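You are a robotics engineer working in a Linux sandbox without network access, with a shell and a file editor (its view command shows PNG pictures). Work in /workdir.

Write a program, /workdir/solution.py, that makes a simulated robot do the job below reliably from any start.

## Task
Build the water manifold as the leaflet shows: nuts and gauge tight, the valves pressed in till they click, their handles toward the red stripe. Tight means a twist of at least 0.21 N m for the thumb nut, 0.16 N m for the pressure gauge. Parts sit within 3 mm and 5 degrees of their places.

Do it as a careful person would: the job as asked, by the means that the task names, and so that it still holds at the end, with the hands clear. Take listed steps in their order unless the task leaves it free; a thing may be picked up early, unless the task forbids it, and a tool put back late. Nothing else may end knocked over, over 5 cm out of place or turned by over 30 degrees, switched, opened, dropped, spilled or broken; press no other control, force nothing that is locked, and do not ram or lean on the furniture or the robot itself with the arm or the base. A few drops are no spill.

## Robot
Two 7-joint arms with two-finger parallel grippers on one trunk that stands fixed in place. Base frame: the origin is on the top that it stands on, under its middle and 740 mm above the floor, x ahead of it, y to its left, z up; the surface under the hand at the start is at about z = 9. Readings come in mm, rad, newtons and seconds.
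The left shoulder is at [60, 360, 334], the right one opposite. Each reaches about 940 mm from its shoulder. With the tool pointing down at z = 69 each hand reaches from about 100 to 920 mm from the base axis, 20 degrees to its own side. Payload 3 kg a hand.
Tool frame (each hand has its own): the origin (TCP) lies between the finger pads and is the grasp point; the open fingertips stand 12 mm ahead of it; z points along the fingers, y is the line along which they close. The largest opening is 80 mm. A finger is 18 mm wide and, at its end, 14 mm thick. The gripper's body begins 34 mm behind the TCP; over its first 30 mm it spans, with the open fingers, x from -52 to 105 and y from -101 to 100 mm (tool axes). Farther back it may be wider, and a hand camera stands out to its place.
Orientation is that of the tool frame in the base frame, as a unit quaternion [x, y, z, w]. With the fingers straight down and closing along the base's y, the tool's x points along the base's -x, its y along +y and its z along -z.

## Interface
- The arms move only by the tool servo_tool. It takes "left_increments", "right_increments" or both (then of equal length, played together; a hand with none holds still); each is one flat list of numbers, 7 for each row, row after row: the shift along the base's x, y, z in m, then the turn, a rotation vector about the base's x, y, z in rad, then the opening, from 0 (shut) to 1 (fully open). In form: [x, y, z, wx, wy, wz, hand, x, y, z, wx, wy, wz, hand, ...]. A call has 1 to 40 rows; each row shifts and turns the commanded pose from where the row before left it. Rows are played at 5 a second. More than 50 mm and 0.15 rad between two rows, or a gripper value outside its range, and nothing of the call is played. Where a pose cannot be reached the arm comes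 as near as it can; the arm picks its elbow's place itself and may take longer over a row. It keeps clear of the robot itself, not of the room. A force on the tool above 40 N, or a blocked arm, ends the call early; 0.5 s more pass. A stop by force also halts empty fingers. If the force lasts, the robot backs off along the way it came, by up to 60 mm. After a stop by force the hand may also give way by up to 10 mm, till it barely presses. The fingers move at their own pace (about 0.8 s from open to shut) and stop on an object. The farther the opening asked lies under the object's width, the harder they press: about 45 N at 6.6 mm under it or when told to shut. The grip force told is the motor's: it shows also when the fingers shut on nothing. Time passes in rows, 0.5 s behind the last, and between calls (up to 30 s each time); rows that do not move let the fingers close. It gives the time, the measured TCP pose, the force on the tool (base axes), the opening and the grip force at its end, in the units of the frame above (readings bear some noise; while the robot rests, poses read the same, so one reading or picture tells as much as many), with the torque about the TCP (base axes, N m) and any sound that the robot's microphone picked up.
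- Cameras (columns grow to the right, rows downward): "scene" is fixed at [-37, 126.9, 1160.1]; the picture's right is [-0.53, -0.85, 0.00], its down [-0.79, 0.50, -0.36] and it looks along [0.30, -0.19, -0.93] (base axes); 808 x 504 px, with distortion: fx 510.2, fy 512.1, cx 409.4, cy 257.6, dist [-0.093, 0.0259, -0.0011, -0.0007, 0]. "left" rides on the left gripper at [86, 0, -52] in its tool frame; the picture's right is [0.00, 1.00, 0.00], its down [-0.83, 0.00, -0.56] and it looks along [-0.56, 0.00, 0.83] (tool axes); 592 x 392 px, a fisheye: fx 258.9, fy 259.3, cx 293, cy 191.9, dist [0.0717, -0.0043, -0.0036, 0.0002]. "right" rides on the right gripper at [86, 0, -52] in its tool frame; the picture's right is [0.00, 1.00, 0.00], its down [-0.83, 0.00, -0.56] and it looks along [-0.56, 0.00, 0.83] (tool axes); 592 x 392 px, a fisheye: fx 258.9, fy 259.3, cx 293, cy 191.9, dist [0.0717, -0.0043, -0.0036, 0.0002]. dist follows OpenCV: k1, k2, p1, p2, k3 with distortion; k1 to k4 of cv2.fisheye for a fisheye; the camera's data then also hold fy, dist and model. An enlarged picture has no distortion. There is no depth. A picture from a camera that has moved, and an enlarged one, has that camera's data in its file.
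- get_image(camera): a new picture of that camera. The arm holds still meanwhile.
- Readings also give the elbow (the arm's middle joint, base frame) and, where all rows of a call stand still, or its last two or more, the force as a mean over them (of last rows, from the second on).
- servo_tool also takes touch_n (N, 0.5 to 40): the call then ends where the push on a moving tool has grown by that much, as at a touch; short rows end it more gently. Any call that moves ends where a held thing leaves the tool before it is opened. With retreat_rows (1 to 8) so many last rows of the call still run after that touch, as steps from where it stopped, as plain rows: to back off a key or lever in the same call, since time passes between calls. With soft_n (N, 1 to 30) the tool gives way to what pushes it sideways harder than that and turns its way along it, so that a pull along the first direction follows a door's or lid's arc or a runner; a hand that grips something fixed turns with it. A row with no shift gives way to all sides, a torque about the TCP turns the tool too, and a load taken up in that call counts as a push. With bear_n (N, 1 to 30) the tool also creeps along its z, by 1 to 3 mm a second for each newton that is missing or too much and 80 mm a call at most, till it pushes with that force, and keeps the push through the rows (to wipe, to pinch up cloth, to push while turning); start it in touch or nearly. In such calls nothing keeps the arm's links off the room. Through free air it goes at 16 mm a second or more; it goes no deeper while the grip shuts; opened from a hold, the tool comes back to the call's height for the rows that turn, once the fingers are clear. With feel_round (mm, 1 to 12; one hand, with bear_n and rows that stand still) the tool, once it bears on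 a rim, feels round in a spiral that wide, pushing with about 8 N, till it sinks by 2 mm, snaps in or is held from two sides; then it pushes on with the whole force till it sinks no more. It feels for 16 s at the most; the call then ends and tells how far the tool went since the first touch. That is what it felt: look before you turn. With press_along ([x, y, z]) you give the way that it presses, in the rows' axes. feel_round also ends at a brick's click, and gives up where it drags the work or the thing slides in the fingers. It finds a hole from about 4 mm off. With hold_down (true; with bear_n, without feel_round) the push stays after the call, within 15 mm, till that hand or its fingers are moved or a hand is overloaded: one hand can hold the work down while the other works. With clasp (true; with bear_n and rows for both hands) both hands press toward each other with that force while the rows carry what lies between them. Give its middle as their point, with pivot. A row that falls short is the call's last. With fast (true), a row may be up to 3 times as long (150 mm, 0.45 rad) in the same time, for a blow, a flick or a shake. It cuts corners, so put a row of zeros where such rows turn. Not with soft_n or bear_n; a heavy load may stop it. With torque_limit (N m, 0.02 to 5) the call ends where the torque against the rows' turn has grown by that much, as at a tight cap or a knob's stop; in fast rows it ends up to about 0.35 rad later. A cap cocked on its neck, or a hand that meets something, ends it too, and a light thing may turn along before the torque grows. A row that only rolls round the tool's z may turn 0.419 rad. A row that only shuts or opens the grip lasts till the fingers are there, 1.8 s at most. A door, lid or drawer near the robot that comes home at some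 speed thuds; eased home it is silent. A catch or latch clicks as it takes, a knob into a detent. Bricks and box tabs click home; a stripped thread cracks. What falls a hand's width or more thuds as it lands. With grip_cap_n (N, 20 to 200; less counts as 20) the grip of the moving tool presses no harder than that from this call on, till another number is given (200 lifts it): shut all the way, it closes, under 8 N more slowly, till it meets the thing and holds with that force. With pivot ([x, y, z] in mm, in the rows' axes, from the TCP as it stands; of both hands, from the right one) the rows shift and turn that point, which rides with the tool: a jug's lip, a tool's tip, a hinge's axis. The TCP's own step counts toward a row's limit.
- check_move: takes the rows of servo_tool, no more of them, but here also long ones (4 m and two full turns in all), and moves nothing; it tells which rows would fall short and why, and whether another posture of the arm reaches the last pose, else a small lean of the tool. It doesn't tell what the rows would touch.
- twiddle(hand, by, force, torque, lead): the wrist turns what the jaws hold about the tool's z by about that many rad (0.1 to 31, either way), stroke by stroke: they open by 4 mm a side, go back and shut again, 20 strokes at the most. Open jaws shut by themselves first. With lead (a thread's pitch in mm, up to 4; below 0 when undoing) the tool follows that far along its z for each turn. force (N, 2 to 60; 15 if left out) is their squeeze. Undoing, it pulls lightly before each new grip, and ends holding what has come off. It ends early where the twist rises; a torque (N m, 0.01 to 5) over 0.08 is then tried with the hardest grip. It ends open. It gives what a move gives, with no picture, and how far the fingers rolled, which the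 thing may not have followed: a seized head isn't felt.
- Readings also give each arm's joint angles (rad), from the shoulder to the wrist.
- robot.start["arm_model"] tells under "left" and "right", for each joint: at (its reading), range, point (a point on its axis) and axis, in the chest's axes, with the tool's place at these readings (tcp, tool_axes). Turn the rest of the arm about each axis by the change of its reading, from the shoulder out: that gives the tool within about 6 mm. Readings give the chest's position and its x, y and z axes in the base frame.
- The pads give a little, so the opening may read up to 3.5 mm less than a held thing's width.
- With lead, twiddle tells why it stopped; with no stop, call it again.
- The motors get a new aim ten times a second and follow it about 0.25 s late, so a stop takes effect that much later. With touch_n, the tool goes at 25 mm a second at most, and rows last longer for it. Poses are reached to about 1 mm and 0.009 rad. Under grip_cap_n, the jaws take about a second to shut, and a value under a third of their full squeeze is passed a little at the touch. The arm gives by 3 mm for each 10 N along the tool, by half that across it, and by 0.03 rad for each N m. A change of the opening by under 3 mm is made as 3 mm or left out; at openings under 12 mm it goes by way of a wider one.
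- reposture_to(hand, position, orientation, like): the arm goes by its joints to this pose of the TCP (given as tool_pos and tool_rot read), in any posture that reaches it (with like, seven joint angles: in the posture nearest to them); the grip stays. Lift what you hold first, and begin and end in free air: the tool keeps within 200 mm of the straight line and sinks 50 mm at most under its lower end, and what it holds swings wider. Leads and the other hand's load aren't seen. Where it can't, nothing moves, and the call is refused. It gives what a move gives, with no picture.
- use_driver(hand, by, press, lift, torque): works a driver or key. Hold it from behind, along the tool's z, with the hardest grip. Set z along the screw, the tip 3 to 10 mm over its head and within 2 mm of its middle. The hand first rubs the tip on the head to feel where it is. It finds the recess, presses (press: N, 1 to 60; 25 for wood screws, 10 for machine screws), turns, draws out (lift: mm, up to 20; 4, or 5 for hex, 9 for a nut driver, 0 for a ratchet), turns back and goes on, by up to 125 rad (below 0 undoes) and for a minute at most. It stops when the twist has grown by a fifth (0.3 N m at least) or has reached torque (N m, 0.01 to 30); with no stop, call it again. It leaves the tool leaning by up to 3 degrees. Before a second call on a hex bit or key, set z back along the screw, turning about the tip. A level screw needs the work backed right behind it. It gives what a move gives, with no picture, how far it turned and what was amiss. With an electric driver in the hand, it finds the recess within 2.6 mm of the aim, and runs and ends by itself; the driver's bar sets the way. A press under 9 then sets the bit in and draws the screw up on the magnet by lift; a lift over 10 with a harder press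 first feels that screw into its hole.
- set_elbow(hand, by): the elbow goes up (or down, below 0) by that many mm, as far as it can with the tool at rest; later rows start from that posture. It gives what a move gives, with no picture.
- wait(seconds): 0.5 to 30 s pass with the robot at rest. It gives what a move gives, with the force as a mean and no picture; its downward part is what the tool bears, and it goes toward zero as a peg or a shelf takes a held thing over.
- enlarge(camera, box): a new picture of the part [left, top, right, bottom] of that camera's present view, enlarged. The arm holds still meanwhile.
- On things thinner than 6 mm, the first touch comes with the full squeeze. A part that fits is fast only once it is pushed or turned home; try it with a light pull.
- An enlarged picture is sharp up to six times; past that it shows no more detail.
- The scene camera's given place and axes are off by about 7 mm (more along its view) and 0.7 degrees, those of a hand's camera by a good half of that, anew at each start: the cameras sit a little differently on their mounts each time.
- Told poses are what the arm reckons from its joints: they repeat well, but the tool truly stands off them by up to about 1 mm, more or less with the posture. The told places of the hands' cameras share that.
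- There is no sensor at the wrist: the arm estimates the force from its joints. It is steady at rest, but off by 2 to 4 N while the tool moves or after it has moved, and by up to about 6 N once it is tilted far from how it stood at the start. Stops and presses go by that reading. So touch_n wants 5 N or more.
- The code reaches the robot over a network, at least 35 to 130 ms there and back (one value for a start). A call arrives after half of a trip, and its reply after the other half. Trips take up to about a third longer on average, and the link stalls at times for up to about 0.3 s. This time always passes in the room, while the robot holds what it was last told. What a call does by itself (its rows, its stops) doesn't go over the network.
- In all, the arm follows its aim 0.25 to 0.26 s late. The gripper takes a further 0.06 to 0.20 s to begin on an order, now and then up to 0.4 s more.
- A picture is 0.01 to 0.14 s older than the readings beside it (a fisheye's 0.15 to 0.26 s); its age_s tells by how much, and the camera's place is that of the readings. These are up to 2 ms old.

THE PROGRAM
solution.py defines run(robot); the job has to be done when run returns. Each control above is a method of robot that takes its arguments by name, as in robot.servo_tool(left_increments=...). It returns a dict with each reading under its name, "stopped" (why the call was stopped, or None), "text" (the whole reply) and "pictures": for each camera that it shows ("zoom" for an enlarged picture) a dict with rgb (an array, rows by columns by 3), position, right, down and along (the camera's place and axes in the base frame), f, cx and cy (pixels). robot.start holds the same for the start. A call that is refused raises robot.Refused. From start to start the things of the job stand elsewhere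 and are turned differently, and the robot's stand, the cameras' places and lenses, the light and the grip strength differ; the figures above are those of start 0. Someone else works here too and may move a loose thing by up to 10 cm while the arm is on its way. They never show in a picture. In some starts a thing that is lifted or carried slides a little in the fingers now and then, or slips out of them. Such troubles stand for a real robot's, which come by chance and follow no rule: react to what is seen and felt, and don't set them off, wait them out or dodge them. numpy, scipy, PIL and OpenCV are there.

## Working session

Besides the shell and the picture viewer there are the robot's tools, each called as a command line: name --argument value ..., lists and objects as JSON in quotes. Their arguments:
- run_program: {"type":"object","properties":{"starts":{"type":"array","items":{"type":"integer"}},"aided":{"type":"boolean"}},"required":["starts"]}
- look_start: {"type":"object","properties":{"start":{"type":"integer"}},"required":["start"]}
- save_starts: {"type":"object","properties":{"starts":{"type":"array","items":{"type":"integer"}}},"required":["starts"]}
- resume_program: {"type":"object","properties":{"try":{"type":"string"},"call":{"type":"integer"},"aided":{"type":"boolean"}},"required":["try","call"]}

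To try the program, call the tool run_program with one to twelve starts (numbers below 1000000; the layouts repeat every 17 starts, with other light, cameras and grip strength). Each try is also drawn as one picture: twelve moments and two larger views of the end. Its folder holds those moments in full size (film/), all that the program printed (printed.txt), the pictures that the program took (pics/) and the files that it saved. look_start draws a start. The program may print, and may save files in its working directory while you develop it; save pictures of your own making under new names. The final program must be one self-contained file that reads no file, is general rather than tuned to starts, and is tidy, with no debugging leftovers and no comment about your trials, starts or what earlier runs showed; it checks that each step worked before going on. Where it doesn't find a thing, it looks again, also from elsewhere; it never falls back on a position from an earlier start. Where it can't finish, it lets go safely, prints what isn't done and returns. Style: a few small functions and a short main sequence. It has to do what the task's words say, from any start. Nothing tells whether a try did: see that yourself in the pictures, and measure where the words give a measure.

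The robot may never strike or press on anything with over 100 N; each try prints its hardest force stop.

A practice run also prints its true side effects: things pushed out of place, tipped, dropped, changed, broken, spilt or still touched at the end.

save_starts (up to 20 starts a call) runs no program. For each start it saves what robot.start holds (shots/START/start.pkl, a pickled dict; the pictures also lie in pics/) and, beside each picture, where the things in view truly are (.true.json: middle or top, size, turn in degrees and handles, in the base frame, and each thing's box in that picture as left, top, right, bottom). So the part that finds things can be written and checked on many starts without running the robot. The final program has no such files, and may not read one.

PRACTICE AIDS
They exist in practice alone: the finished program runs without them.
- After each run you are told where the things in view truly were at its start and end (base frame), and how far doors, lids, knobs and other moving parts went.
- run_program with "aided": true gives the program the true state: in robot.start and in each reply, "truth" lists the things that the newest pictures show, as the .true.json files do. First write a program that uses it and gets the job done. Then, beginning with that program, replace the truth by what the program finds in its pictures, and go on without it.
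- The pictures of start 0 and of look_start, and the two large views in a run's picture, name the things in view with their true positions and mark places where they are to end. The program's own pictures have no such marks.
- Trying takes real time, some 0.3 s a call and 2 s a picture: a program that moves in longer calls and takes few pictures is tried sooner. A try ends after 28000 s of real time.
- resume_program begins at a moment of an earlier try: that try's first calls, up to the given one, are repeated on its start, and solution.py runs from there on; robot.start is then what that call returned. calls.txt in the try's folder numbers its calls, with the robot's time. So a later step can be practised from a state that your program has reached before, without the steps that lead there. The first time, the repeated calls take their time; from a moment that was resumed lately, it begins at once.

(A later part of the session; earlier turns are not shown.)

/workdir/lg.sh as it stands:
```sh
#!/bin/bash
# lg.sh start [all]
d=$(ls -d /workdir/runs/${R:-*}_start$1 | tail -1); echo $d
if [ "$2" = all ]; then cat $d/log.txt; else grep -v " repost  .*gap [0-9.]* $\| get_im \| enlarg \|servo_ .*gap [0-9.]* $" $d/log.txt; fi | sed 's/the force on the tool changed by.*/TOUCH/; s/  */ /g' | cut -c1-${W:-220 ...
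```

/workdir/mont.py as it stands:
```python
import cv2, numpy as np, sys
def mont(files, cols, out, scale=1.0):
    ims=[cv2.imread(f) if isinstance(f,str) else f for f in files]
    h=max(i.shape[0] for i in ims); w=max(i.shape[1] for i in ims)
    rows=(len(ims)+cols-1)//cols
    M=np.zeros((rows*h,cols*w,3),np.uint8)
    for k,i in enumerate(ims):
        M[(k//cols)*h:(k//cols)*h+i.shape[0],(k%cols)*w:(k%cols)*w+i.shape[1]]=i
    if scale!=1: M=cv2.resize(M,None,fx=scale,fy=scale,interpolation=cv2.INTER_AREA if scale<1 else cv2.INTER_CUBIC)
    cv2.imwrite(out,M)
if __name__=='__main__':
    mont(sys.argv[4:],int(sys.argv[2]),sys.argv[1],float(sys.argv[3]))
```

```bash
cd /workdir && cat src/work.py
```

```text
# ---------------------------------------------------------------- taking parts

HELD, SLIPPED = [.04, .04, .04, .01, .03, .02], [1, .04, 1, .01, 1, .02]


def look_about(cell, place, distance, *views):
    """Pictures of a place from two sides, with those that there are already."""
    def from_aside(_, ways):
        return 6 * (1 - ways[:, 2]) + sum(25 * np.maximum(0, ways @ unit(view.T[:3, 3] - place) - 0.8) for view in views)

    while len(views) < 2:
        views += (cell.look(go_look(cell, cell.arms, place, distance, (0.1, 0.4, 0.65, 0.9), from_aside)),)
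    return views


def seek_missing(cell, place):
    """Seek the parts whose place is not known: about a place, then on the whole bench."""
    if any(part.T is None for part in cell.parts):
        with contextlib.suppress(Trouble):
            find_parts(cell, look_about(cell, place * [1, 1, 0], 330), place, (220, 220))
    if any(part.T is None for part in cell.parts):
        find_parts(cell, overview(cell, cell.rng.uniform(-70, 70, 2)), apply(cell.plate.T, (40, 0, 0)), (400, 740))


def inspect(cell, part):
    """Look at a part from two sides and learn how it, and what lies about it, stands now; whether it is still there."""
    middle = part.middle
    views = look_about(cell, middle, 210 + part.kind.radius / 2)
    for other in cell.parts:
        if other.T is not None and not other.step and norm(other.middle - middle) < 150 + other.kind.radius:
            mask_known(views, cell.things(other))
            if other is part or other.kind.match(views, other.T[None])[1] > 0.8:
                other.T = search(other.kind, views, cell.things(other), apply(other.T, [other.kind.heart]), other.T)
    find_parts(cell, views, middle, (140, 140))
    return part.T is not None and norm(part.middle - middle) < 40


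def choose(cell, kind, goal):
    """The part of a kind to take next, freshly seen; one that lies at the goal comes first."""
    for _ in range(3):
        loose, place = [part for part in cell.parts if part.kind is kind and not part.step and part.T is not None], goal
        if loose:
            part = min(loose, key=lambda part: (norm(part.middle - goal) > 70, part.tries // 2))
            place = part.middle
            if inspect(cell, part):
                return part
        seek_missing(cell, place)
    raise Trouble(f"no {kind.name} is to be seen")


def close_up(cell, arm, kind, T):
    arm.rest()
    return cell.look(arm, apply(T, kind.corners))


def grasp(arm, part, k):
    """From before a grasp: go in, close the fingers and see that they hold the part."""
    before, opening, goal, width = arm.T, arm.opening, part.T @ part.kind.grasps[k], part.kind.widths[k]
    if not arm.slide(goal @ shift(z=-BACK / 3), touch_n=8)["stopped"]:
        arm.slide(goal, touch_n=8)
    if apart(arm.T, goal)[0] < 3.5:
        arm.grip(0)
        if -4.5 < arm.gap - width < 4:
            arm.load, arm.width, arm.sure, part.step, part.tries = part, arm.gap, False, None, 0
            arm.hold = part.kind.grasps[k] @ pose((inv(goal) @ arm.T)[:3, 3] * [1, 0, 1])
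            return
        arm.grip(opening)
    part.missed.append(goal)
    arm.slide(before, touch_n=15)
    raise Trouble(f"the {part.kind.name} was not where the fingers went")


def measure_hold(cell, arm, *views):
    """See how the part lies between the fingers, where it may have slid or tipped; the picture of that."""
    def fit(hold, shares, reaches):
        T, quality = kind.fit(views, arm.T @ inv(hold), cell.things(), slack_along(arm.T, shares), reaches)
        return inv(T) @ arm.T, quality

    def score(found):
        return found[1] - 0.15 - np.dot(apart(found[0], arm.hold), (0.004, 0.3))

    arm.rest()
    if arm.gap < arm.width - 4:
        raise Trouble(f"the {arm.load.kind.name} has slipped out")
    kind, views = arm.load.kind, [cell.look(arm), *views]
    hold, quality = fit(arm.hold, HELD, (5, 3, 2, 1.2))
    note("hold", kind.name, (inv(hold) - inv(arm.hold))[:3, 3], np.degrees(rotvec(inv(hold) @ arm.hold)), "q %.2f" % quality, err(cell, kind, arm.T @ inv(hold)))
    if quality < 0.58:
        slid = [fit(arm.hold @ inv(pose((x, 0, z), Y * tip)), SLIPPED, (8, 3))
                for x in (-9, 0, 9) for z in (-4, 5, 14) for tip in np.linspace(-0.45, 0.45, 5)]
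        best = max((fit(each, SLIPPED, (3, 2, 1.2)) for each, _ in sorted(slid, key=score)[-4:]), key=score)
        note("slid?", (inv(best[0]) - inv(arm.hold))[:3, 3], np.degrees(rotvec(inv(best[0]) @ arm.hold)), "q %.2f score %.2f" % (best[1], score(best)), err(cell, kind, arm.T @ inv(best[0])))
        hold = best[0] if score(best) > quality else hold
    arm.sure = len(views) > 1 or (arm.sure or quality > 0.45) and not has_slid(arm.hold, hold)
    arm.hold = hold
    return views[0]


def has_slid(before, hold):
    return np.greater(apart(before, hold), (4, 0.06)).any()


def drag_clear(cell, part):
    """Slide a part out of a tight spot, with the shut fingertips on top of it."""
    def drag(arm, way, q):
        note("drag", part.kind.name, arm.name, part.middle, way)
        arm.grip(0)
        travel(cell, arm, q)
        arm.slide(shift(z=-BACK - 20) @ arm.T, 3, touch_n=6)
        arm.play(way / 30, (0, 0, 0), 30, bear_n=7, press_along=[0, 0, -1])
        arm.slide(shift(z=BACK) @ arm.T, 8)
        part.T = pose(way) @ part.T

    first_that_works(drag, draggings(cell, part)[:15])


def approach(cell, options):
    """Bring an opened hand before the first of the grasps that it can get to; the arm and that grasp."""
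    def go(arm, k, opening, q):
        arm.grip(opening)
        travel(cell, arm, q)

    return first_that_works(go, options[:10])[:2]


def pick_up(cell, kind, goals):
    """Take up a loose part of a kind in a way that leads to one of the goals."""
    part = choose(cell, kind, goals[0, :3, 3])
    part.tries += 1
    if part.tries % 4 == 0 or not (options := pickings(cell, part, goals)):
        drag_clear(cell, part)
        raise Trouble(f"the {kind.name} lay in a tight spot")
    arm, k = approach(cell, options)
    note("pick", kind.name, arm.name, arm.opening, kind.grasps[k][:3, 3], kind.grasps[k][:3, 2], (part.T @ kind.grasps[k])[:3, 2])
    view, slack = close_up(cell, arm, kind, part.T), LEVEL.copy()
    slack[:3, :3] = np.eye(3) - 0.98 * np.outer(*[unit(part.middle - view.T[:3, 3])] * 2)
    T, quality = kind.fit([view], part.T, cell.things(part), slack)
    note("last look", (T - part.T)[:3, 3], np.degrees(rotvec(T @ inv(part.T))), "q %.2f" % quality, err(cell, kind, T))
    if quality < 0.35:
        raise Trouble(f"the {kind.name} has been moved")
    part.T = T
    grasp(arm, part, k)
    if arm.slide(shift(z=15) @ arm.T, touch_n=15)["stopped"] and arm.gap > arm.width - 4:
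        let_go(arm, TIGHT)
        raise Trouble(f"the {kind.name} is stuck")
    arm.slide(shift(z=kind.radius / 2) @ arm.T @ shift(z=-BACK * 0.7), 8, touch_n=20)
    measure_hold(cell, arm)


def present(cell, giver, costs):
    """Bring the other hand before one of the cheapest grasps, and see the hold with both cameras; that grasp and its picture."""
    def meet(k, q_giver, q_taker):
        note("meet", kind.widths[k], kind.grasps[k][:3, 3], kind.grasps[k][:3, 2], giver.chain.forward(q_giver[None])[0][0][:3, 2:].T)
        taker.grip(kind.widths[k] + SPARE)
        travel(cell, giver, q_giver)
        swing_to(cell, taker, q_taker)

    kind, taker = giver.load.kind, cell.other(giver)
    costs = costs + kind.beside(giver.hold, round(giver.gap) + 1)
    options = [(k, *meeting(cell, giver, kind.grasps[k])) for k in np.argsort(costs)[:4] if costs[k] < np.inf]
    options.sort(key=lambda option: costs[option[0]] + option[1])
    k, _, _ = first_that_works(meet, [(k, *postures) for k, cost, *postures in options if cost < 60])
    view = close_up(cell, taker, kind, giver.T @ inv(giver.hold))
    measure_hold(cell, giver, view)
    return k, view


def hand_over(cell, giver, goals):
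    """Pass the part to the other hand, which takes it by a grasp that leads to a goal, unless it has slid meanwhile."""
    part, kind, taker, before = giver.load, giver.load.kind, cell.other(giver), giver.hold
    k, view = present(cell, giver, prospects(cell, kind, goals)[taker])
    if has_slid(before, giver.hold) or kind.beside(giver.hold, round(giver.gap) - 4)[k] == np.inf:
        return
    T = giver.T @ inv(giver.hold)
    part.T, quality = kind.fit([view], T, [], FREE * 0.03)
    note("taker sees", (inv(T) @ part.T)[:3, 3], np.degrees(rotvec(inv(T) @ part.T)), "q %.2f" % quality, err(cell, kind, part.T))
    grasp(taker, part, k)
    let_go(giver, SPARE)
    measure_hold(cell, taker)


def fetch(cell, kind, goals):
    """Get a part of a kind into a hand that can put it at one of the goals; that arm."""
    if not any(arm.load for arm in cell.arms):
        pick_up(cell, kind, goals)
    for _ in range(6):
        arm = max(cell.arms, key=lambda arm: bool(arm.load))
        if placings(cell, arm, kind, goals, arm.hold[None], [arm.gap])[0][0] > 30:
            hand_over(cell, arm, goals)
        elif arm.sure:
            return arm
        else:
            present(cell, arm, kind.costs)
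    raise Trouble(f"the {kind.name} cannot be brought to its place")


def let_go(arm, spare):
    """Open the fingers and draw back."""
    arm.load.T, arm.load = arm.T @ inv(arm.hold), None
    arm.grip(max(arm.width + spare, arm.gap))
    arm.slide(arm.T @ shift(z=-BACK), 10)


def set_down(cell, arm):
    """Lay what the hand holds on a free spot of the bench."""
    kind, spots = arm.load.kind, grid(cell.plate.T[:3, 3], (180, 540), 60).reshape(-1, 3)
    poses = shift(z=2) @ rest_poses(kind, spots)[::3]
    poses = poses[gaps(kind.shape, poses, cell.things()[1:]) > 45]
    poses = poses[gaps(hand_shape(round(arm.gap) + SPARE, BACK), poses @ arm.hold, cell.things(), 12) > 1]
    tools = poses[cell.rng.permutation(len(poses))[:150]] @ arm.hold
    q, cost = reach_costs(cell, arm, tools, kind.hover @ tools)
    best = np.argsort(cost + norm(tools[:, :2, 3] - (400, 0), axis=1) / 100)[:5]
    with contextlib.suppress(Trouble):
        first_that_works(travel, [(cell, arm, q[k]) for k in best if cost[k] < np.inf])
    arm.slide(shift(z=-5 - apply(arm.T @ inv(arm.hold), kind.corners)[:, 2].min()) @ arm.T, 3, touch_n=6)
    let_go(arm, SPARE)


def recover(cell, keep):
    """After trouble: seek a part that has left the fingers, and keep or lay down one that has not."""
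    for arm in cell.arms:
        if arm.load:
            arm.grip(0)
            if arm.gap < 3:
                arm.load.T, arm.load = None, None
                arm.grip(80)
                seek_missing(cell, arm.T[:3, 3])
            elif arm.gap < arm.width - 4 or not keep:
                set_down(cell, arm)
```

```bash
cd /workdir && cat src/main.py src/shapes.py
```

```text
# ---------------------------------------------------------------- putting parts in

PITCH = 1.5
SEATED = np.diag([.3, .3, .3, .05, .05, .3])


@dataclasses.dataclass
class Step:
    """One part to put in: its seat on its base, how high over it the part enters and rests, and what makes it fast."""
    name: str
    base: str
    seat: np.ndarray
    enters: float
    rests: float = 0
    fasten: object = None


def back_out(arm, why):
    """Lift the held part off its place and tell the trouble."""
    arm.slide(arm.load.kind.hover @ arm.T, touch_n=15)
    raise Trouble(f"the {arm.load.kind.name} {why}")


def aim(cell, arm, base, seat):
    """See the held part and its place in the same picture; the tool's pose with the part seated."""
    view = measure_hold(cell, arm)
    if not arm.sure:
        back_out(arm, "has slid in the fingers")
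    others = [thing for thing in cell.things() if thing[1] is not base.T] + [(arm.load.kind.shape, arm.T @ inv(arm.hold))]
    place, fits = base.kind.fit([view], base.T, others, np.diag([.1, .1, .02, .002, .002, .005]), (3, 2, 1.2))
    note("aim", (place @ seat - base.T @ seat)[:3, 3], "q %.2f" % fits)
    return place @ seat @ arm.hold


def put_in(cell, arm, base, step):
    """Bring the held part over its place and lower it till it rests there; the tool's pose with the part seated."""
    kind = arm.load.kind
    _, (k,), (q,) = placings(cell, arm, kind, base.T @ step.seat @ kind.turns, arm.hold[None], [arm.gap])
    seat = step.seat @ kind.turns[k]
    travel(cell, arm, q)
    for height in (step.enters + 10, step.enters + 3):
        seated = aim(cell, arm, base, seat)
        arm.slide(shift(z=height) @ seated, 4, touch_n=8)
    arm.slide(shift(z=step.rests - 3) @ seated, 2, touch_n=6)
    note("left", (arm.T - seated)[:3, 3])
    if (arm.T - seated)[2, 3] > step.rests + 2.5:
        arm.play((0, 0, 0), (0, 0, 0), 3, bear_n=8, feel_round=3, press_along=[0, 0, -1])
        note("left after feeling", (arm.T - seated)[:3, 3])
    if (arm.T - seated)[2, 3] > step.rests + 2.5 or arm.gap < arm.width - 4:
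        back_out(arm, "does not go in")
    return seated


def swivel(arm, angle, **guards):
    """Turn the held part about its own upright axis, as far as the wrist allows."""
    limits = arm.q[6] - np.array([arm.chain.low[6] + 0.1, arm.chain.high[6] - 0.1])
    angle = np.clip(angle, *sorted(limits * (arm.chain.axis[6] @ arm.chain.tool[:3, 2])))
    offset = (arm.T @ inv(arm.hold) - arm.T)[:3, 3] * [1, 1, 0]
    arm.play((0, 0, 0), Z * angle / 22, 22, pivot=offset.tolist(), **guards)


def catch_thread(arm):
    """Turn the part under a light push, see by a pull that it has caught, and centre the open hand on it."""
    axis = (arm.T @ inv(arm.hold))[:3, 3]
    swivel(arm, -2.4, bear_n=6, torque_limit=0.2)
    started = arm.T
    reply = arm.slide(shift(z=6) @ started, 0.6, touch_n=9)
    note("pull", reply["stopped"], (arm.T - started)[:3, 3])
    if (arm.T - started)[2, 3] > 3:
        back_out(arm, "has not caught its thread")
    arm.slide(started, 1, touch_n=6)
    arm.grip(arm.width + 8)
    arm.slide(pose((*axis[:2], arm.T[2, 3]), Z * heading(arm.T[:3, 1])) @ spin(Z, -np.pi / 2) @ DOWN, 1, touch_n=8)


def screw(torque, arm, seated):
    """Turn the part down on its thread till it is tight."""
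    catch_thread(arm)
    for _ in range(6):
        if (left := (arm.T - seated)[2, 3]) > -4.5:
            reply = arm.call("twiddle", hand=arm.name, by=float(np.clip(4.5 * left, 8, 28)), lead=0.9 * PITCH, torque=torque)
            note("left", (arm.T - seated)[:3, 3])
            if "twist" in (reply["stopped"] or ""):
                return True
    return False


def press(arm, seated):
    """Push the part home till it clicks."""
    for force in (30, 37):
        if not arm.load.clicked:
            arm.slide(shift(z=-15) @ seated, 1, touch_n=force)
            note("left", (arm.T - seated)[:3, 3])
    return arm.load.clicked or (arm.T - seated)[2, 3] < 3


def square_up(part, goals):
    """Take a part to stand upright over the nearest goal, and square unless it is plainly turned; that goal and turn."""
    goal = min(goals, key=lambda goal: apart(goal, part.T)[1])
    off = inv(goal) @ part.T
    turn = heading(off[:3, 0]) if off[0, 0] < 0.95 else 0
    part.T = goal @ pose(Z * max(0, off[2, 3]), Z * turn)
    return goal, turn


def make_fast(arm, step, seated):
    """Fasten the held part where it needs that, and let go of it."""
    arm.load.fast = not step.fasten or step.fasten(arm, seated)
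    arm.load.step = step
    let_go(arm, TIGHT + 1)


def grip_again(cell, part, goals):
    """Grip a part that stands in its place, turn it square and fasten it anew."""
    step, (goal, turn), part.tries = part.step, square_up(part, goals), part.tries + 1
    arm, k = approach(cell, [way for way in pickings(cell, part, goals) if part.kind.grasps[way[1], 2, 2] < -0.96])
    note("again", part.kind.name, arm.name, arm.opening, part.kind.grasps[k][:3, 3], part.kind.grasps[k][:3, 2], turn)
    grasp(arm, part, k)
    if turn:
        swivel(arm, -turn, touch_n=20)
    make_fast(arm, step, pose(goal[:3, 3], (arm.T @ inv(arm.hold))[:3, :3]) @ arm.hold)


def deviation(cell, part, goals):
    """How far (mm, rad) pictures from two sides show the part off its goal; it may face the other way."""
    kind, (goal, _) = part.kind, square_up(part, goals)
    cell.arms[0].rest()
    views = [cell.look(arm) for arm in cell.arms if norm(arm.T[:3, 3] - part.middle) < 130]
    views = look_about(cell, part.middle, 180 + kind.radius / 2, *views)
    mask_known(views, [])
    fits = [kind.fit(views, part.T @ spin(Z, yaw), cell.things(part), SEATED, (5, 3, 2, 1.2))
            for yaw in ((0, np.pi) if len(goals) == 1 else (0,))]
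    part.T, quality = max(fits, key=lambda found: found[1] + kind.share(views, found[0]))
    note("sits", part.kind.name, (part.T - goal)[:3, 3], np.degrees(rotvec(part.T @ inv(goal))), "q %.2f" % quality, err(cell, part.kind, part.T))
    return apart(part.T, goal) if quality > 0.35 else (np.inf, np.inf)


def install(cell, step):
    """Put a part in unless one stands there, and see that it is fast and sits; if it doesn't, mend that and tell the trouble."""
    kind = kinds()[step.name]
    base = next((part for part in cell.parts if part.kind.name == step.base), cell.plate)
    goals = base.T @ step.seat @ kind.turns
    if not any(part.step is step for part in cell.parts):
        arm = fetch(cell, kind, goals)
        make_fast(arm, step, put_in(cell, arm, base, step))
    part = next(part for part in cell.parts if part.step is step)
    distance, angle = deviation(cell, part, goals)
    if not part.fast or distance > 2.8 + 0.4 * part.doubts or angle > 0.045 + 0.01 * part.doubts:
        part.doubts = min(part.doubts + 1, 2)
        if step.fasten and (part.fast or distance < 12):
            grip_again(cell, part, goals)
        else:
            part.step = None
        raise Trouble(f"the {kind.name} did not sit in its place")


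STEPS = [Step("blue bar", "plate", shift(45, 0, 26.2), 18), Step("red bar", "plate", shift(-45, 0, 26.2), 18),
         *(Step("strap", "plate", shift(0, y, 47.2), 24) for y in STUDS),
         *(Step("nut", "plate", shift(0, y, 64), 16, 8, functools.partial(screw, 0.33)) for y in STUDS),
         Step("gauge", "blue bar", shift(0, GAUGE_PORT, 37.8), 8, 4.5, functools.partial(screw, 0.27)),
         *(Step(f"{colour} valve", f"{colour} bar", pose((0, y, 30.8), Z * np.pi), 15, 7, press)
           for colour in ("blue", "red") for y in PORTS)]


def persist(cell, action, *arguments):
    """Try an action till it works, eight times at most."""
    for attempt in range(8):
        try:
            return action(cell, *arguments)
        except Trouble as trouble:
            print(f"Trouble: {trouble}")
            note("TROUBLE", trouble)
            with contextlib.suppress(Trouble):
                recover(cell, keep=attempt % 2 == 0)
    raise Trouble("given up")


def run(robot):
    cell, todo = Cell(robot), list(STEPS)
    cell.start = robot.start
    with contextlib.suppress(Trouble):
        survey(cell)
        seek_missing(cell, cell.plate.T[:3, 3])
        while todo:
            save(cell, "s%d" % (13 - len(todo)))
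            persist(cell, install, todo[0])
            todo.pop(0)
    for arm in cell.arms:
        with contextlib.suppress(Trouble):
            recover(cell, keep=False)
            park(cell, arm, [cell.other(arm).q])
    print("Not done: " + ", ".join(step.name for step in todo) if todo else "The manifold is built.")
    final(cell)


def gaps(shape, poses, things, far=60.0):
    """The room (mm, at most far) between a shape at each of its poses and the things."""
    poses = np.asarray(poses).reshape(-1, 4, 4)
    room, centres, radii = np.full(len(poses), float(far)), np.array([a.centre for a in shape]), [a.radius for a in shape]
    for solids, T in things:
        M = inv(T) @ poses
        places = centres @ M[:, :3, :3].swapaxes(1, 2) + M[:, None, :3, 3]
        for b in solids:
            close = b.height(places).max(-1) - radii < room[:, None]
            for k in np.flatnonzero(close.any(0)):
                a, near = shape[k], close[:, k]
                R, t = M[near, :3, :3], M[near, None, :3, 3]
                split = np.maximum(b.height(a.points @ R.swapaxes(1, 2) + t).min(1).max(1),
                                   a.height((b.points - t) @ R).min(1).max(1))
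                room[near] = np.minimum(room[near], split)
    return room


@functools.cache
def hand_shape(gap, back=0):
    """Fingers, body, camera and wrist in the tool frame, with the space they pass as they draw back that far."""
    profile = [(9, 0, 12), (9, 14, 12), (9, 14, -2), (11, 0, -34), (11, 27, -34)]
    shape = [Solid(None, [(sx * x, sy * (gap / 2 + y), z) for x, y, z in profile for sx in (1, -1)]) for sy in (1, -1)]
    shape += [mirrored([(17, 98, -34), (21, 102, -42), (24, 102, -160), (44, 20, -160)], (1, -1)),
              mirrored([(20, 15, -104), (70, 15, -62), (92, 15, -48), (103, 15, -48), (114, 15, -72), (94, 15, -90)]),
              box(None, (-53, -20), (-19, 19), (-100, -45), 1), rod(None, 100, (-260, -108), sides=12)]
    return [Solid(None, np.vstack([solid.points, solid.points - back * Z])) for solid in shape]


def bar_shape(colour):
    shape = [box(colour, (-14.6, 14.6), (-160, 159.5), (0.2, 29.7), 0.6),
             rod("brass", 26.2, (159.5, 167.5), (15, 0), 1), rod("brass", 20.6, (167.5, 185.2), (15, 0), 1, 0.7)]
    shape += [box(colour, (-18.5, 18.5), (y - 3, y + 3), (0.2, 30.8), 0.4) for y in (-118.7, 118.7)]
    for y in PORTS:
        shape += [rod(colour, 28, (29.7, 45), (0, y), bevel=0.5), rod("bore", 15.9, (44.9, 45.05), (0, y))]
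    if colour == "blue":
        shape += [rod("brass", 24.6, (29.7, 45.3), (0, GAUGE_PORT), bevel=0.5),
                  rod("bore", 12.2, (45.2, 45.35), (0, GAUGE_PORT))]
    return shape


def valve_shape(colour):
    return [rod("brass", 15.3, (0, 14.7), bevel=1), rod("brass", 24.5, (14.7, 19)),
            box(colour, (-11.7, 11.7), (-11.7, 11.7), (19, 50.5), 1.2), rod(colour, 22, (50.5, 66.8), bevel=1),
            rod("pale", 18, (66.8, 67)), rod(colour, 10, (67, 67.05)), rod("brass", 8.5, (11.7, 18), (0, 35), 0),
            box("cream", (18, 23.8), (-5.3, 5.3), (20, 54.6), 0.8)]


def plate_shape():
    """x runs from the red stripe to the blue one, y toward the inlets."""
    shape = [box("grey", (-103, 103), (-190, 190), (0, 18)),
             box("blue", (70.2, 91.8), (-19.8, 109.8), (18, 18.1)), box("red", (-91.8, -70.2), (-19.8, 109.8), (18, 18.1))]
    for y in STUDS:
        span = (y - 11.8, y + 11.8)
        shape += [box("dark", x, span, (18, top), 0.6) for x, top in
                  [((-69.8, 69.8), 26.2), ((-29.1, 29.1), 43.7), ((61, 69.7), 43.7), ((-69.7, -61), 43.7)]]
        shape.append(rod("pale", 8.2, (43.7, 79.5), (0, y), bevel=1))
    return shape


LENS = [Solid(None, [(86, y, -52) for y in (-15, 15)] + [(x, y, z) for x, z in ((80, -26), (60, -42)) for y in (-20, 20)])]
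STUDS, PORTS, GAUGE_PORT = (135.0, -135.0), (91.8, 35.8, -20.2), -83.3
PLATE = plate_shape()
STRAP = [box("pale", (-67.8, 67.8), (-12, 12), (16.8, 16.9)), box("pale", (-61.8, 61.8), (-12, 12), (8.8, 8.9)),
         box("steel", (-67.8, 67.8), (-12, 12), (8.9, 16.8)), rod("bore", 9.4, (8.75, 16.95)),
         box("steel", (61.8, 67.8), (-12, 12), (0, 8.9)), box("steel", (-67.8, -61.8), (-12, 12), (0, 8.9))]
NUT = [rod("brass", 17, (0, 7)), rod("dark", 31.3, (7, 18.9), bevel=0.3)]
GAUGE = [rod("brass", 11.5, (0, 8)), rod("brass", 20, (8, 19.5)), rod("pale", 49, (19.5, 19.6)),
         rod("chrome", 50, (19.6, 41.7)), rod("pale", 49.4, (41.7, 41.8))]
BLOCK = [box("brown", (-108, 108), (-108, 108), (0, 20))]
LEAFLET = [Solid("print", [(x, y, z) for x, z in [(0, 0), (134, 265), (193, 0)] for y in (-210, 210)])]
TABLE = [box("wood", (-2000, 2000), (-2000, 2000), (-100, 0))]
WALLS = [box(None, (480, 900), (-2000, 2000), (0, 1500)), box(None, (-1000, 900), (-1200, -800), (0, 1500)),
         box(None, (140, 900), (-2000, 2000), (730, 1500))]
POLE = [rod(None, 104, (0, 90), sides=12), box(None, (-120, 72), (-36, 36), (90, 122)),
        box(None, (-200, 25), (-45, 45), (122, 1200))]
FOOT = [Solid(None, np.vstack([rod(None, 148, (0, 20), sides=16).points, rod(None, 120, (20, 140), sides=16).points])),
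        mirrored([(-155, 70, 0), (-155, 70, 90), (-15, 96, 0), (-15, 96, 25), (-60, 96, 25), (0, 60, 140)]),
        rod(None, 120, (140, 390), sides=16)]
```

```bash
cd /workdir && grep -c FLIPPED runs/027_start*/log.txt; R=027 W=200 ./lg.sh 52 | head -90
```

```text
runs/027_start51/log.txt:1
runs/027_start52/log.txt:0
runs/027_start55/log.txt:1
runs/027_start57/log.txt:0
runs/027_start59/log.txt:0
runs/027_start60/log.txt:1
runs/027_start62/log.txt:0
runs/027_start63/log.txt:1
runs/027_start64/log.txt:1
runs/027_start65/log.txt:0
runs/027_start66/log.txt:1
runs/027_start67/log.txt:0
/workdir/runs/027_start52
 # calib left 4 [3.09 0.69 0.59] [-0.02 -0.34 -0.1 ] [339.9 309.6 -0.13] 0.2682453540221732
 # calib right 4 [-0.52 -3.05 -5.06] [-0.36 0.21 -0.18] [339.88 310.2 -0.13] 0.2830598247118393
 # fixture [ 62.48 -336.71 0.29] [0.06 0.01 0.08]
 # fixture [266.2 92.47 -0.26] [ 0.02 0.01 -1.54]
 # search red bar [359.92 646.39 22.71] [-0. 0. 1.] score 1.66 ERR [-0.1 -0.6 -0.3] tilt 0/0
 # search blue bar [317.92 546.83 22.76] [-0. 0. 1.] score 1.40 ERR [-0.1 -1.2 -0.2] tilt 0/0
 # search red valve [514.72 362.7 12.34] [-0. 1. -0.] score 1.27 ERR [-1.3 -0.3 0.3] tilt 90/91
 # search red valve [620.93 -57.26 12.22] [-0. 1. -0.] score 1.30 ERR [-0.1 -0.3 0.2] tilt 90/91
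 # search red valve [ 425.27 -238.14 12.44] [ 0. 1. -0.] score 1.22 ERR [-0.7 -0.1 0.4] tilt 90/91
 # search blue valve [499.97 198.3 12.28] [0. 1. 0.] score 1.26 ERR [-1. 0.3 0.3] tilt 90/91
 # search blue valve [353.66 99.51 33.54] [0. 0. 1.] score 1.20 ERR [-0.3 -0.5 -0.5] tilt 0/0
 # search blue valve [102.07 -45.75 12.24] [ 0. 1. -0.] score 1.13 ERR [-0.9 -0.8 0.2] tilt 90/91
 # search strap [190.3 750.57 8.6 ] [0. 0. 1.] score 1.68 ERR [ 0.3 -0.4 -0.4] tilt 0/0
 # search strap [544.87 763.5 8.47] [-0. 0. 1.] score 1.58 ERR [-0.1 -1.5 -0.5] tilt 0/0
 # search gauge [ 553.87 -106.95 20.96] [ 0. -0. 1.] score 1.49 ERR [-1.1 0.1 -0. ] tilt 0/0
 # search nut [372.76 1.6 29.3 ] [-0. -0. 1.] score 1.36 ERR [-1.2 -0.4 -0.7] tilt 0/0
 # search nut [419.86 -68.22 29.28] [-0. 0. 1.] score 1.27 ERR [-1.1 -0.2 -0.7] tilt 0/0
SAVED s0 call 60
 # search red bar [360.28 646.91 22.61] [-0. 0. 1.] score 1.76 ERR [ 0.3 -0.1 -0.4] tilt 0/0
 # search blue bar [318.39 547.28 22.83] [-0. 0. 1.] score 1.72 ERR [ 0.4 -0.7 -0.2] tilt 0/0
 # pick blue bar left 41 [ 0. -20. 20.] [ 0. 0.26 -0.97] [-0.25 -0.06 -0.97]
 # last look [0.8 0.22 0.18] [0. 0. 0.06] q 0.92 ERR [ 1.2 -0.5 0. ] tilt 0/0
 # hold blue bar [ 0.25 -0.03 0.08] [-0. 0. 0.02] q 0.89 ERR [ 0.8 -0.3 0.2] tilt 0/0
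 # hold blue bar [0.15 0.14 0.09] [0. 0.03 0.04] q 0.95 ERR [-0.3 -0.8 -0.2] tilt 0/0
 # aim [-0.51 -0.12 -0.13] q 0.45
 # hold blue bar [ 0.06 -0.03 -0.05] [ 0.01 0.06 -0.04] q 0.86 ERR [-0.3 -0.3 -0.3] tilt 0/0
 # aim [ 0.14 -0.69 0.33] q 0.50
86 158s/288 L servo_ {'touch_n': 6} d=[ -0.16 0.23 -23.52] [385.1 289.2 45.8] F [ 0.6 -0.1 -1.7] gap 30.0 stopped in row 12 (left hand): TOUCH
 # left [ 0.16 -0.13 0.02]
 # sits blue bar [ 0.03 -1.34 0.61] [-0.34 -0.08 0.01] q 0.69 ERR [-0.1 -0.4 0.4] tilt 0/0
SAVED s1 call 94
 # search red bar [360.32 646.94 22.23] [-0. 0. 1.] score 1.76 ERR [ 0.3 -0.1 -0.8] tilt 0/0
 # search strap [545.09 764. 8.57] [ 0. -0. 1.] score 1.65 ERR [ 0.1 -1. -0.4] tilt 0/0
 # pick red bar left 40 [ 0. -20.2 42.5] [ 0. 0.5 -0.87] [-0.5 -0. -0.87]
 # last look [0.46 0.06 0.04] [ 0. -0. 0.08] q 0.91 ERR [ 0.8 -0. -0.7] tilt 0/0
 # hold red bar [-0.03 0.01 0.04] [ 0.01 -0.04 -0.12] q 0.17 ERR [-2.6 -1.1 7.9] tilt 0/16
 # slid? [-9.11 0.08 -1.62] [ -0.01 -15.82 0.22] q 0.94 score 0.69 ERR [ 0.4 -0.8 0.5] tilt 16/16
 # meet 29 [ 0. 8. 20.] [0. 0.26 0.97] [[ -0.04 -0.78 -0.63]
 [430.35 52.7 255.62]]
 # hold red bar [ 0.02 -0.24 0.36] [0.07 0.15 0.04] q 0.92 ERR [-0.9 0.6 0.7] tilt 96/96
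 # hold red bar [-0.27 0.1 0.07] [-0. -0.15 0.02] q 0.43 ERR [-0.5 -0.1 2.6] tilt 0/4
 # slid? [-3.12 0.24 -0.34] [ 0.02 -4.27 -0.08] q 0.95 score 0.77 ERR [-0.4 -0.8 -0.1] tilt 4/4
 # TROUBLE the red bar has slid in the fingers
 # meet 29 [ 0. 66. 20.] [ 0. 0. -1.] [[ 0.23 -0.9 -0.37]
 [404.42 -57.85 179.69]]
 # hold red bar [ 0.16 -0.43 0.87] [ 0.04 -0.2 -0.14] q 0.85 ERR [-0.2 0.5 -0.8] tilt 22/22
 # taker sees [ 0.04 0.27 -0.08] [-0.1 -0.02 -0. ] q 0.89 ERR [-0.2 0.1 -0.8] tilt 22/22
 # hold red bar [ 0.3 0.12 -0.04] [0. 0.15 0.1 ] q 0.87 ERR [-0.4 -0.3 -0.4] tilt 22/22
REFUSED right reposture_to was refused: it found no way there; nothing moved
REFUSED right reposture_to was refused: it found no way there; nothing moved
REFUSED right reposture_to was refused: it found no way there; nothing moved
REFUSED right reposture_to was refused: it found no way there; nothing moved
 # TROUBLE reposture_to was refused: it found no way there; nothing moved
153 296s/470 R servo_ {'touch_n': 6} d=[ 0. 0. -181.88] [321.9 358.1 89.8] F [ 0.4 -0.4 0.2] gap 30.0 stopped in row 28 (right hand): TOUCH
 # search red bar [334.15 301.02 62.35] [-0.84 0.1 -0.53] score 1.34 ERR [ 2.1 0. -11.6] tilt 122/32
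 # TROUBLE no way was found
 # search red bar [334.34 301.68 62.29] [-0.84 0.1 -0.53] score 1.50 ERR [ 2.3 0.7 -11.7] tilt 122/32
 # TROUBLE no way was found
 # search red bar [334.05 300.87 62.3 ] [-0.84 0.1 -0.53] score 1.56 ERR [ 2. -0.1 -11.7] tilt 122/32
 # TROUBLE no way was found
 # search red bar [333.87 300.69 62.31] [-0.84 0.1 -0.53] score 1.55 ERR [ 1.9 -0.3 -11.7] tilt 122/32
 # TROUBLE no way was found
 # search red bar [333.95 300.92 62.32] [-0.84 0.1 -0.53] score 1.56 ERR [ 1.9 -0.1 -11.7] tilt 122/32
 # TROUBLE no way was found
 # search red bar [334.01 300.92 62.32] [-0.84 0.1 -0.53] score 1.57 ERR [ 2. -0.1 -11.7] tilt 122/32
 # TROUBLE no way was found
 # END hot water manifold [-7.9 -9.1 74.1] -104.0 32
 # END cold water manifold [46.1 11.8 49.1] -90.0 1
 # END clamp strap [-149.9 440.8 8.7] 112.0 0
 # END clamp strap [205.1 454.8 8.7] 158.0 0
 # END hot outlet valve [176.1 52.8 12.1] 178.0 91
 # END hot outlet valve [ 281.1 -367.2 12.5] 73.0 91
 # END hot outlet valve [ 86.1 -548.2 12.6] 82.0 91
 # END cold outlet valve [-236.9 -355.2 12.5] -164.0 91
 # END cold outlet valve [ 14.1 -210.2 34.3] -97.0 0
 # END cold outlet valve [ 161.1 -112.2 12.2] 133.0 91
 # END thumb nut [ 34.1 -308.2 30.4] -113.0 0
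 # END thumb nut [ 81.1 -378.2 30.5] -121.0 0
 # END pressure gauge [ 215.1 -417.2 21.5] 1.0 0
```

```bash
cd /workdir && cat dev.py devlog.py | head -190; ls *.py
```

```text
import pickle,sys,glob,json,os
for f in ['geom','shapes','view','see','kin','arm','move','find','plan','work','main']:
    if os.path.exists(f'/workdir/src/{f}.py'): exec(compile(open(f'/workdir/src/{f}.py').read(),f,'exec'))
from mont import mont
np.set_printoptions(precision=2,suppress=True,linewidth=160)
def ortho(view,T,xs,ys,res,grid=10):
    """rectified on plane z=0 of T; picture: x up, y left"""
    gx=np.arange(xs[1],xs[0],-res); gy=np.arange(ys[1],ys[0],-res)
    P=np.stack(np.broadcast_arrays(gx[:,None],gy[None,:],0.),-1)
    im=view.sample(view.rgb,view.project(apply(T,P)))[...,::-1].copy()
    if grid:
        o=im.copy()
        for x in np.arange(np.ceil(xs[0]/grid)*grid,xs[1],grid):
            r=int(round((xs[1]-x)/res)); cv2.line(o,(0,r),(im.shape[1],r),(0,255,0),1); cv2.putText(im,'%d'%x,(0,r),0,.35,(0,0,0))
        for y in np.arange(np.ceil(ys[0]/grid)*grid,ys[1],grid):
            c=int(round((ys[1]-y)/res)); cv2.line(o,(c,0),(c,im.shape[0]),(0,255,0),1); cv2.putText(im,'%d'%y,(c-8,10),0,.3,(0,0,0))
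        im=cv2.addWeighted(im,.8,o,.2,0)
    return im
def draw(view,things,others=(),step=1.5,scale=1,im=None):
    if im is None: im=cv2.resize(view.rgb[...,::-1].copy(),None,fx=scale,fy=scale,interpolation=cv2.INTER_CUBIC)
    for k,(shape,T) in enumerate(things):
        p,o,c=visible_outline(view,shape,T,[t for j,t in enumerate(things) if j!=k]+list(others),step)
        if len(p):
            for u in (view.project(apply(T,p))+.5)*scale-.5: cv2.circle(im,(int(u[0]*16),int(u[1]*16)),12,(0,255,0),-1,cv2.LINE_AA,4)
    return im
def loadpic(f):
    p=json.load(open(f[:-4]+'.json')); p['rgb']=cv2.imread(f)[...,::-1].copy(); return p
def note(*a): print("  #",*a)
def err(*a): return ""
def lastrun(s): return sorted(glob.glob(f'/workdir/runs/*_start{s}'))[-1]
_CELLS={}
class FakeRobot:
    class Refused(Exception):pass
    def __init__(s,st): s.start=st
def lv(run,k):
    """view k of a run, with .robot, .d (logged state), .things"""
    d=pickle.load(open(f'{run}/v{k:03d}.pkl','rb')); s=int(run.split('start')[-1])%17
    if s not in _CELLS: _CELLS[s]=Cell(FakeRobot(pickle.load(open(f'/workdir/shots/{s}/start.pkl','rb'))))
    cell=_CELLS[s]; v=View(d['pic'],d['mount']); v.tool=d['tool']; v.d=d
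    v.robot=[(hand_shape(round(d['gap']))[:3],d['tool'])]
    for a,q,g in zip(cell.arms,d['q'],d['gaps']):
        v.robot+=[(BALL,pose(p)) for p in a.chain.links(q[None])[0][:(7 if a.name==d['h'] else 10)]]
        if a.name!=d['h']: v.robot.append((hand_shape(round(g)),a.chain.forward(q[None])[0][0]))
    v.fixed=[(TABLE,np.eye(4)),(POLE,np.eye(4))]+[a.foot for a in cell.arms]+([(PLATE,d['plate']),(WALLS,d['plate'])] if d['plate'] is not None else [])
    v.parts=[(kinds()[n].shape,T) for n,T,p in d['parts'] if T is not None]
    return v
def wire(v,things,im=None,col=(0,255,0),step=2):
    im=v.rgb[...,::-1].copy() if im is None else np.ascontiguousarray(im)
    for solids,T in things:
        for s in solids:
            p,_=s.outline(apply(inv(T),v.T[:3,3]),step)
            for u in v.project(apply(T,p)):
                if abs(u).max()<2000: cv2.circle(im,(int(u[0]+.5),int(u[1]+.5)),0,col,-1)
    return im
def edgepic(v,shape,T,others=(),reach=1.5,step=2,im=None):
    if im is None: im=v.rgb[...,::-1].copy()
    e=find_edges(v,shape,T,list(others)+v.robot,reach,step)
    for p,w,m in zip(v.project(apply(T,e[0])),e[3],misfit(v,e,T)):
        cv2.circle(im,(int(p[0]*16),int(p[1]*16)),10,(0,255,0) if w>.5 and abs(m)<reach/2 else (255,0,255),-1,cv2.LINE_AA,4)
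    return im
def cell_at(run,k,sname='s0'):
    """Cell as at view k of a run"""
    S=pickle.load(open(f'{run}/s0.pkl','rb')); d=pickle.load(open(f'{run}/v{k:03d}.pkl','rb'))
    cell=Cell(FakeRobot(S['start'])); cell.plate=Part(Looks(PLATE,6),d['plate']); cell.unseen.clear()
    cell.fixtures+=[(PLATE,cell.plate.T),(WALLS,cell.plate.T),(BLOCK,S['fix'][0]),(LEAFLET,S['fix'][1])]
    for n,T,pl in d['parts']:
        cell.parts.append(Part(kinds()[n],T)); cell.parts[-1].step=pl; cell.parts[-1].tries=1
    for a,q,g,m in zip(cell.arms,d['q'],d['gaps'],S['arms']):
        setq(a,q,g); a.mount=m[0]
        if a.name==d['h'] and d['load']:
            c=[p for p in cell.parts if p.kind.name==d['load'] and not p.step]
            a.load=c[0] if len(c)==1 else cell.parts[d['li']] if 'li' in d else c[0]; a.hold=d['hold']; a.width=g
    return cell
def setq(a,q,g=None):
    T=a.chain.forward(np.array(q)[None])[0][0]
    a.readings.update({a.name+'_joint angles':list(q),a.name+'_tool_pos':list(T[:3,3]),a.name+'_tool_rot':list(Rotation.from_matrix(T[:3,:3]).as_quat())})
    if g is not None: a.readings[a.name+'_finger_gap']=g
def nviews(run): return len(glob.glob(run+'/v*.pkl'))
def goals_of(cell,step):
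    base=next((p for p in cell.parts if p.kind.name==step.base),cell.plate)
    return base.T@step.seat@kinds()[step.name].turns
def tname(cell,solids):
    for n in ('TABLE','POLE','PLATE','WALLS','BLOCK','LEAFLET','FOOT','BALL'):
        if solids is globals()[n]: return n
    return next((k.name for k in kinds().values() if k.shape is solids),'other')
def why(cell,shape,T,things,lim=4):
    out=[]
    for solids,U in things:
        for i,a in enumerate(shape):
            for j,b in enumerate(solids):
                g=gaps([a],T,[([b],U)])[0]
                if g<lim: out.append(f'h{i}-{tname(cell,solids)}{j}:{g:.1f}')
    return ' '.join(out)
def views_before(run,word):
    """index of the last view before each log line containing word"""
    k=None; out=[]
    for l in open(run+'/log.txt'):
        if ' get_im ' in l or ' enlarg ' in l: k=int(l.split()[-1])
        if word in l and k not in out: out.append(k)
    return out
LOGH=[]


# ==== dev
import pickle,time,os
np.set_printoptions(precision=2,suppress=True,linewidth=200)
_LOG=open('log.txt','w'); _N=[0]; _T0=time.time(); _VIEWS=[]; _TR=[]
def note(*a):
    print('  #',*a,file=_LOG,flush=True)
_call=Arm.call
def _logged(self,control,**k):
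    try: r=_call(self,control,**k)
    except Trouble as e:
        print('REFUSED',self.name,e,file=_LOG,flush=True); raise
    _N[0]+=1
    if control not in('wait',):
        extra={a:b for a,b in k.items() if 'increments' not in a and a not in('position','orientation','like','hand','camera')}
        inc=k.get(self.name+'_increments')
        known=('time_s','left_','right_','chest','left ','right ','stops so far','truth')
        txt=' | '.join(l[:230] for l in r['text'].split('\n') if l and not l.startswith(known)) if control not in('get_image','enlarge') else len(_VIEWS)
        print(_N[0],'%.0fs/%.0f'%(self.readings['time_s'],time.time()-_T0),self.name[0].upper(),control[:6],extra or '',('d=%s'%(np.array(inc[:3])*len(inc)/7*1000)) if inc else '',self.T[:3,3],'F',self.read('contact_force'),'gap',self.gap,txt,file=_LOG,flush=True)
    return r
Arm.call=_logged
_look=Cell.look
def _look2(self,arm,points=None):
    v=_look(self,arm,points); pic=list(arm.readings['pictures'].values())[0]
    _VIEWS.append(1)
    tr=arm.readings.get('truth'); _TR[:]=[tr]+_TR[:8]
    pickle.dump(dict(truth=tr,pic=pic,h=arm.name,mount=arm.mount,tool=v.tool,gap=arm.gap,q=[a.q for a in self.arms],gaps=[a.gap for a in self.arms],hold=arm.hold if arm.load else None,load=arm.load and arm.load.kind.name,
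       plate=self.plate and self.plate.T,parts=[(p.kind.name,p.T,bool(p.step)) for p in self.parts]),open('v%03d.pkl'%(len(_VIEWS)-1),'wb'))
    return v
Cell.look=_look2
def save(cell,name):
    ix=lambda p:None if p is None else cell.parts.index(p)
    S=dict(n=_N[0],plate=cell.plate.T,fix=[T for _,T in cell.fixtures[4:]],parts=[(p.kind.name,p.T,bool(p.step)) for p in cell.parts],arms=[(a.mount,a.opening,ix(a.load),a.hold,a.camera) for a in cell.arms],start={k:v for k,v in cell.start.items()} if name=='s0' else None)
    pickle.dump(S,open(name+'.pkl','wb')); print('SAVED',name,'call',_N[0],file=_LOG,flush=True)
def restore(robot,path):
    S=pickle.load(open(path,'rb')); S['start']=pickle.load(open(os.path.dirname(path)+'/s0.pkl','rb'))['start']; now=robot.start; _N[0]=S['n']
    class R:
        start=S['start']
        def __getattr__(s,k): return getattr(robot,k)
    cell=Cell(R()); cell.start=S['start']; cell.arms[0].readings.update(now)
    cell.plate=Part(Looks(PLATE,6),S['plate']); cell.unseen.clear()
    cell.fixtures+=[(PLATE,cell.plate.T),(WALLS,cell.plate.T),(BLOCK,S['fix'][0]),(LEAFLET,S['fix'][1])]
    for n,T,pl in S['parts']:
        cell.parts.append(Part(kinds()[n],T)); cell.parts[-1].step=pl
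    for a,(m,o,l,h,c) in zip(cell.arms,S['arms']): a.mount,a.opening,a.load,a.hold=m,o,None if l is None else cell.parts[l],h
    return cell
def truth(cell,word):
    for t in cell.arms[0].readings.get('truth') or []:
        if word in str(t.get('name')): note('TRUTH',{k:v for k,v in t.items() if k not in ('box','boxes')})

_NAMES={'red bar':'hot water manifold','blue bar':'cold water manifold','red valve':'hot outlet valve','blue valve':'cold outlet valve','nut':'thumb nut','gauge':'pressure gauge','strap':'clamp strap'}
def err(cell,kind,T):
    c=apply(T,kind.centre); best=None
    for tr in _TR:
        ts=[t for t in tr or [] if t['name']==_NAMES[kind.name]]
        if ts:
            t=min(ts,key=lambda t:np.linalg.norm(c-t['centre']))
            if best is None or np.linalg.norm(c-t['centre'])<np.linalg.norm(c-best['centre'])-30: best=t
    if best is None: return ''
    return 'ERR %s tilt %.0f/%s'%(np.round(c-best['centre'],1),np.degrees(np.arccos(np.clip(T[2,2],-1,1))),best.get('tilt'))
def final(cell):
        r=cell.arms[0].call('get_image',camera='scene'); tr=r.get('truth') or []
        for t in tr: note('END',t['name'],apply(inv(cell.plate.T),t['centre']).round(1),t['yaw'],t.get('tilt'))
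_SW=[]; _swing=Arm.swing; _ARMS=[]
_cinit=Cell.__init__
def _cinit2(self,robot):
    _cinit(self,robot); _ARMS[:]=self.arms
Cell.__init__=_cinit2
def _swing2(self,q):
    o=_ARMS[self is _ARMS[0]]
    d=dict(arm=self.name,q0=self.q,q1=np.array(q),oq=o.q,gap=self.gap,ogap=o.gap,load=self.load and self.load.kind.name,hold=self.hold if self.load else None,n=_N[0],ok=False)
    try:
        r=_swing(self,q); d['ok']=r is not False; d['q2']=self.q; return r
    finally:
        _SW.append(d)
        with open('swings.pkl','ab') as f: pickle.dump(d,f)
Arm.swing=_swing2
def which(robot,run='022'):
    import glob
    for p in sorted(glob.glob(f'/workdir/runs/{run}_start*/s0.pkl')):
        S=pickle.load(open(p,'rb'))
        if np.allclose(S['start']['left_tool_pos'],robot.start['left_tool_pos']) and np.allclose(S['start']['right_tool_pos'],robot.start['right_tool_pos']): return p
a1.py
a2.py
a3.py
a4.py
a_.py
ba.py
ba1.py
ba2.py
ba3.py
ba4.py
c1.py
data.py
dev.py
devlog.py
e_.py
ed.py
flip.py
g1.py
h1.py
h2.py
h3.py
h4.py
hdata.py
hv.py
hv2.py
hv3.py
hv4.py
kfail.py
ksim.py
lib0.py
mont.py
none.py
p1.py
pdata.py
plot.py
solution.py
sw.py
t1.py
t2.py
t3.py
t4.py
t5.py
t6.py
t7.py
t8.py
tl.py
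yaws.py
zm.py
```

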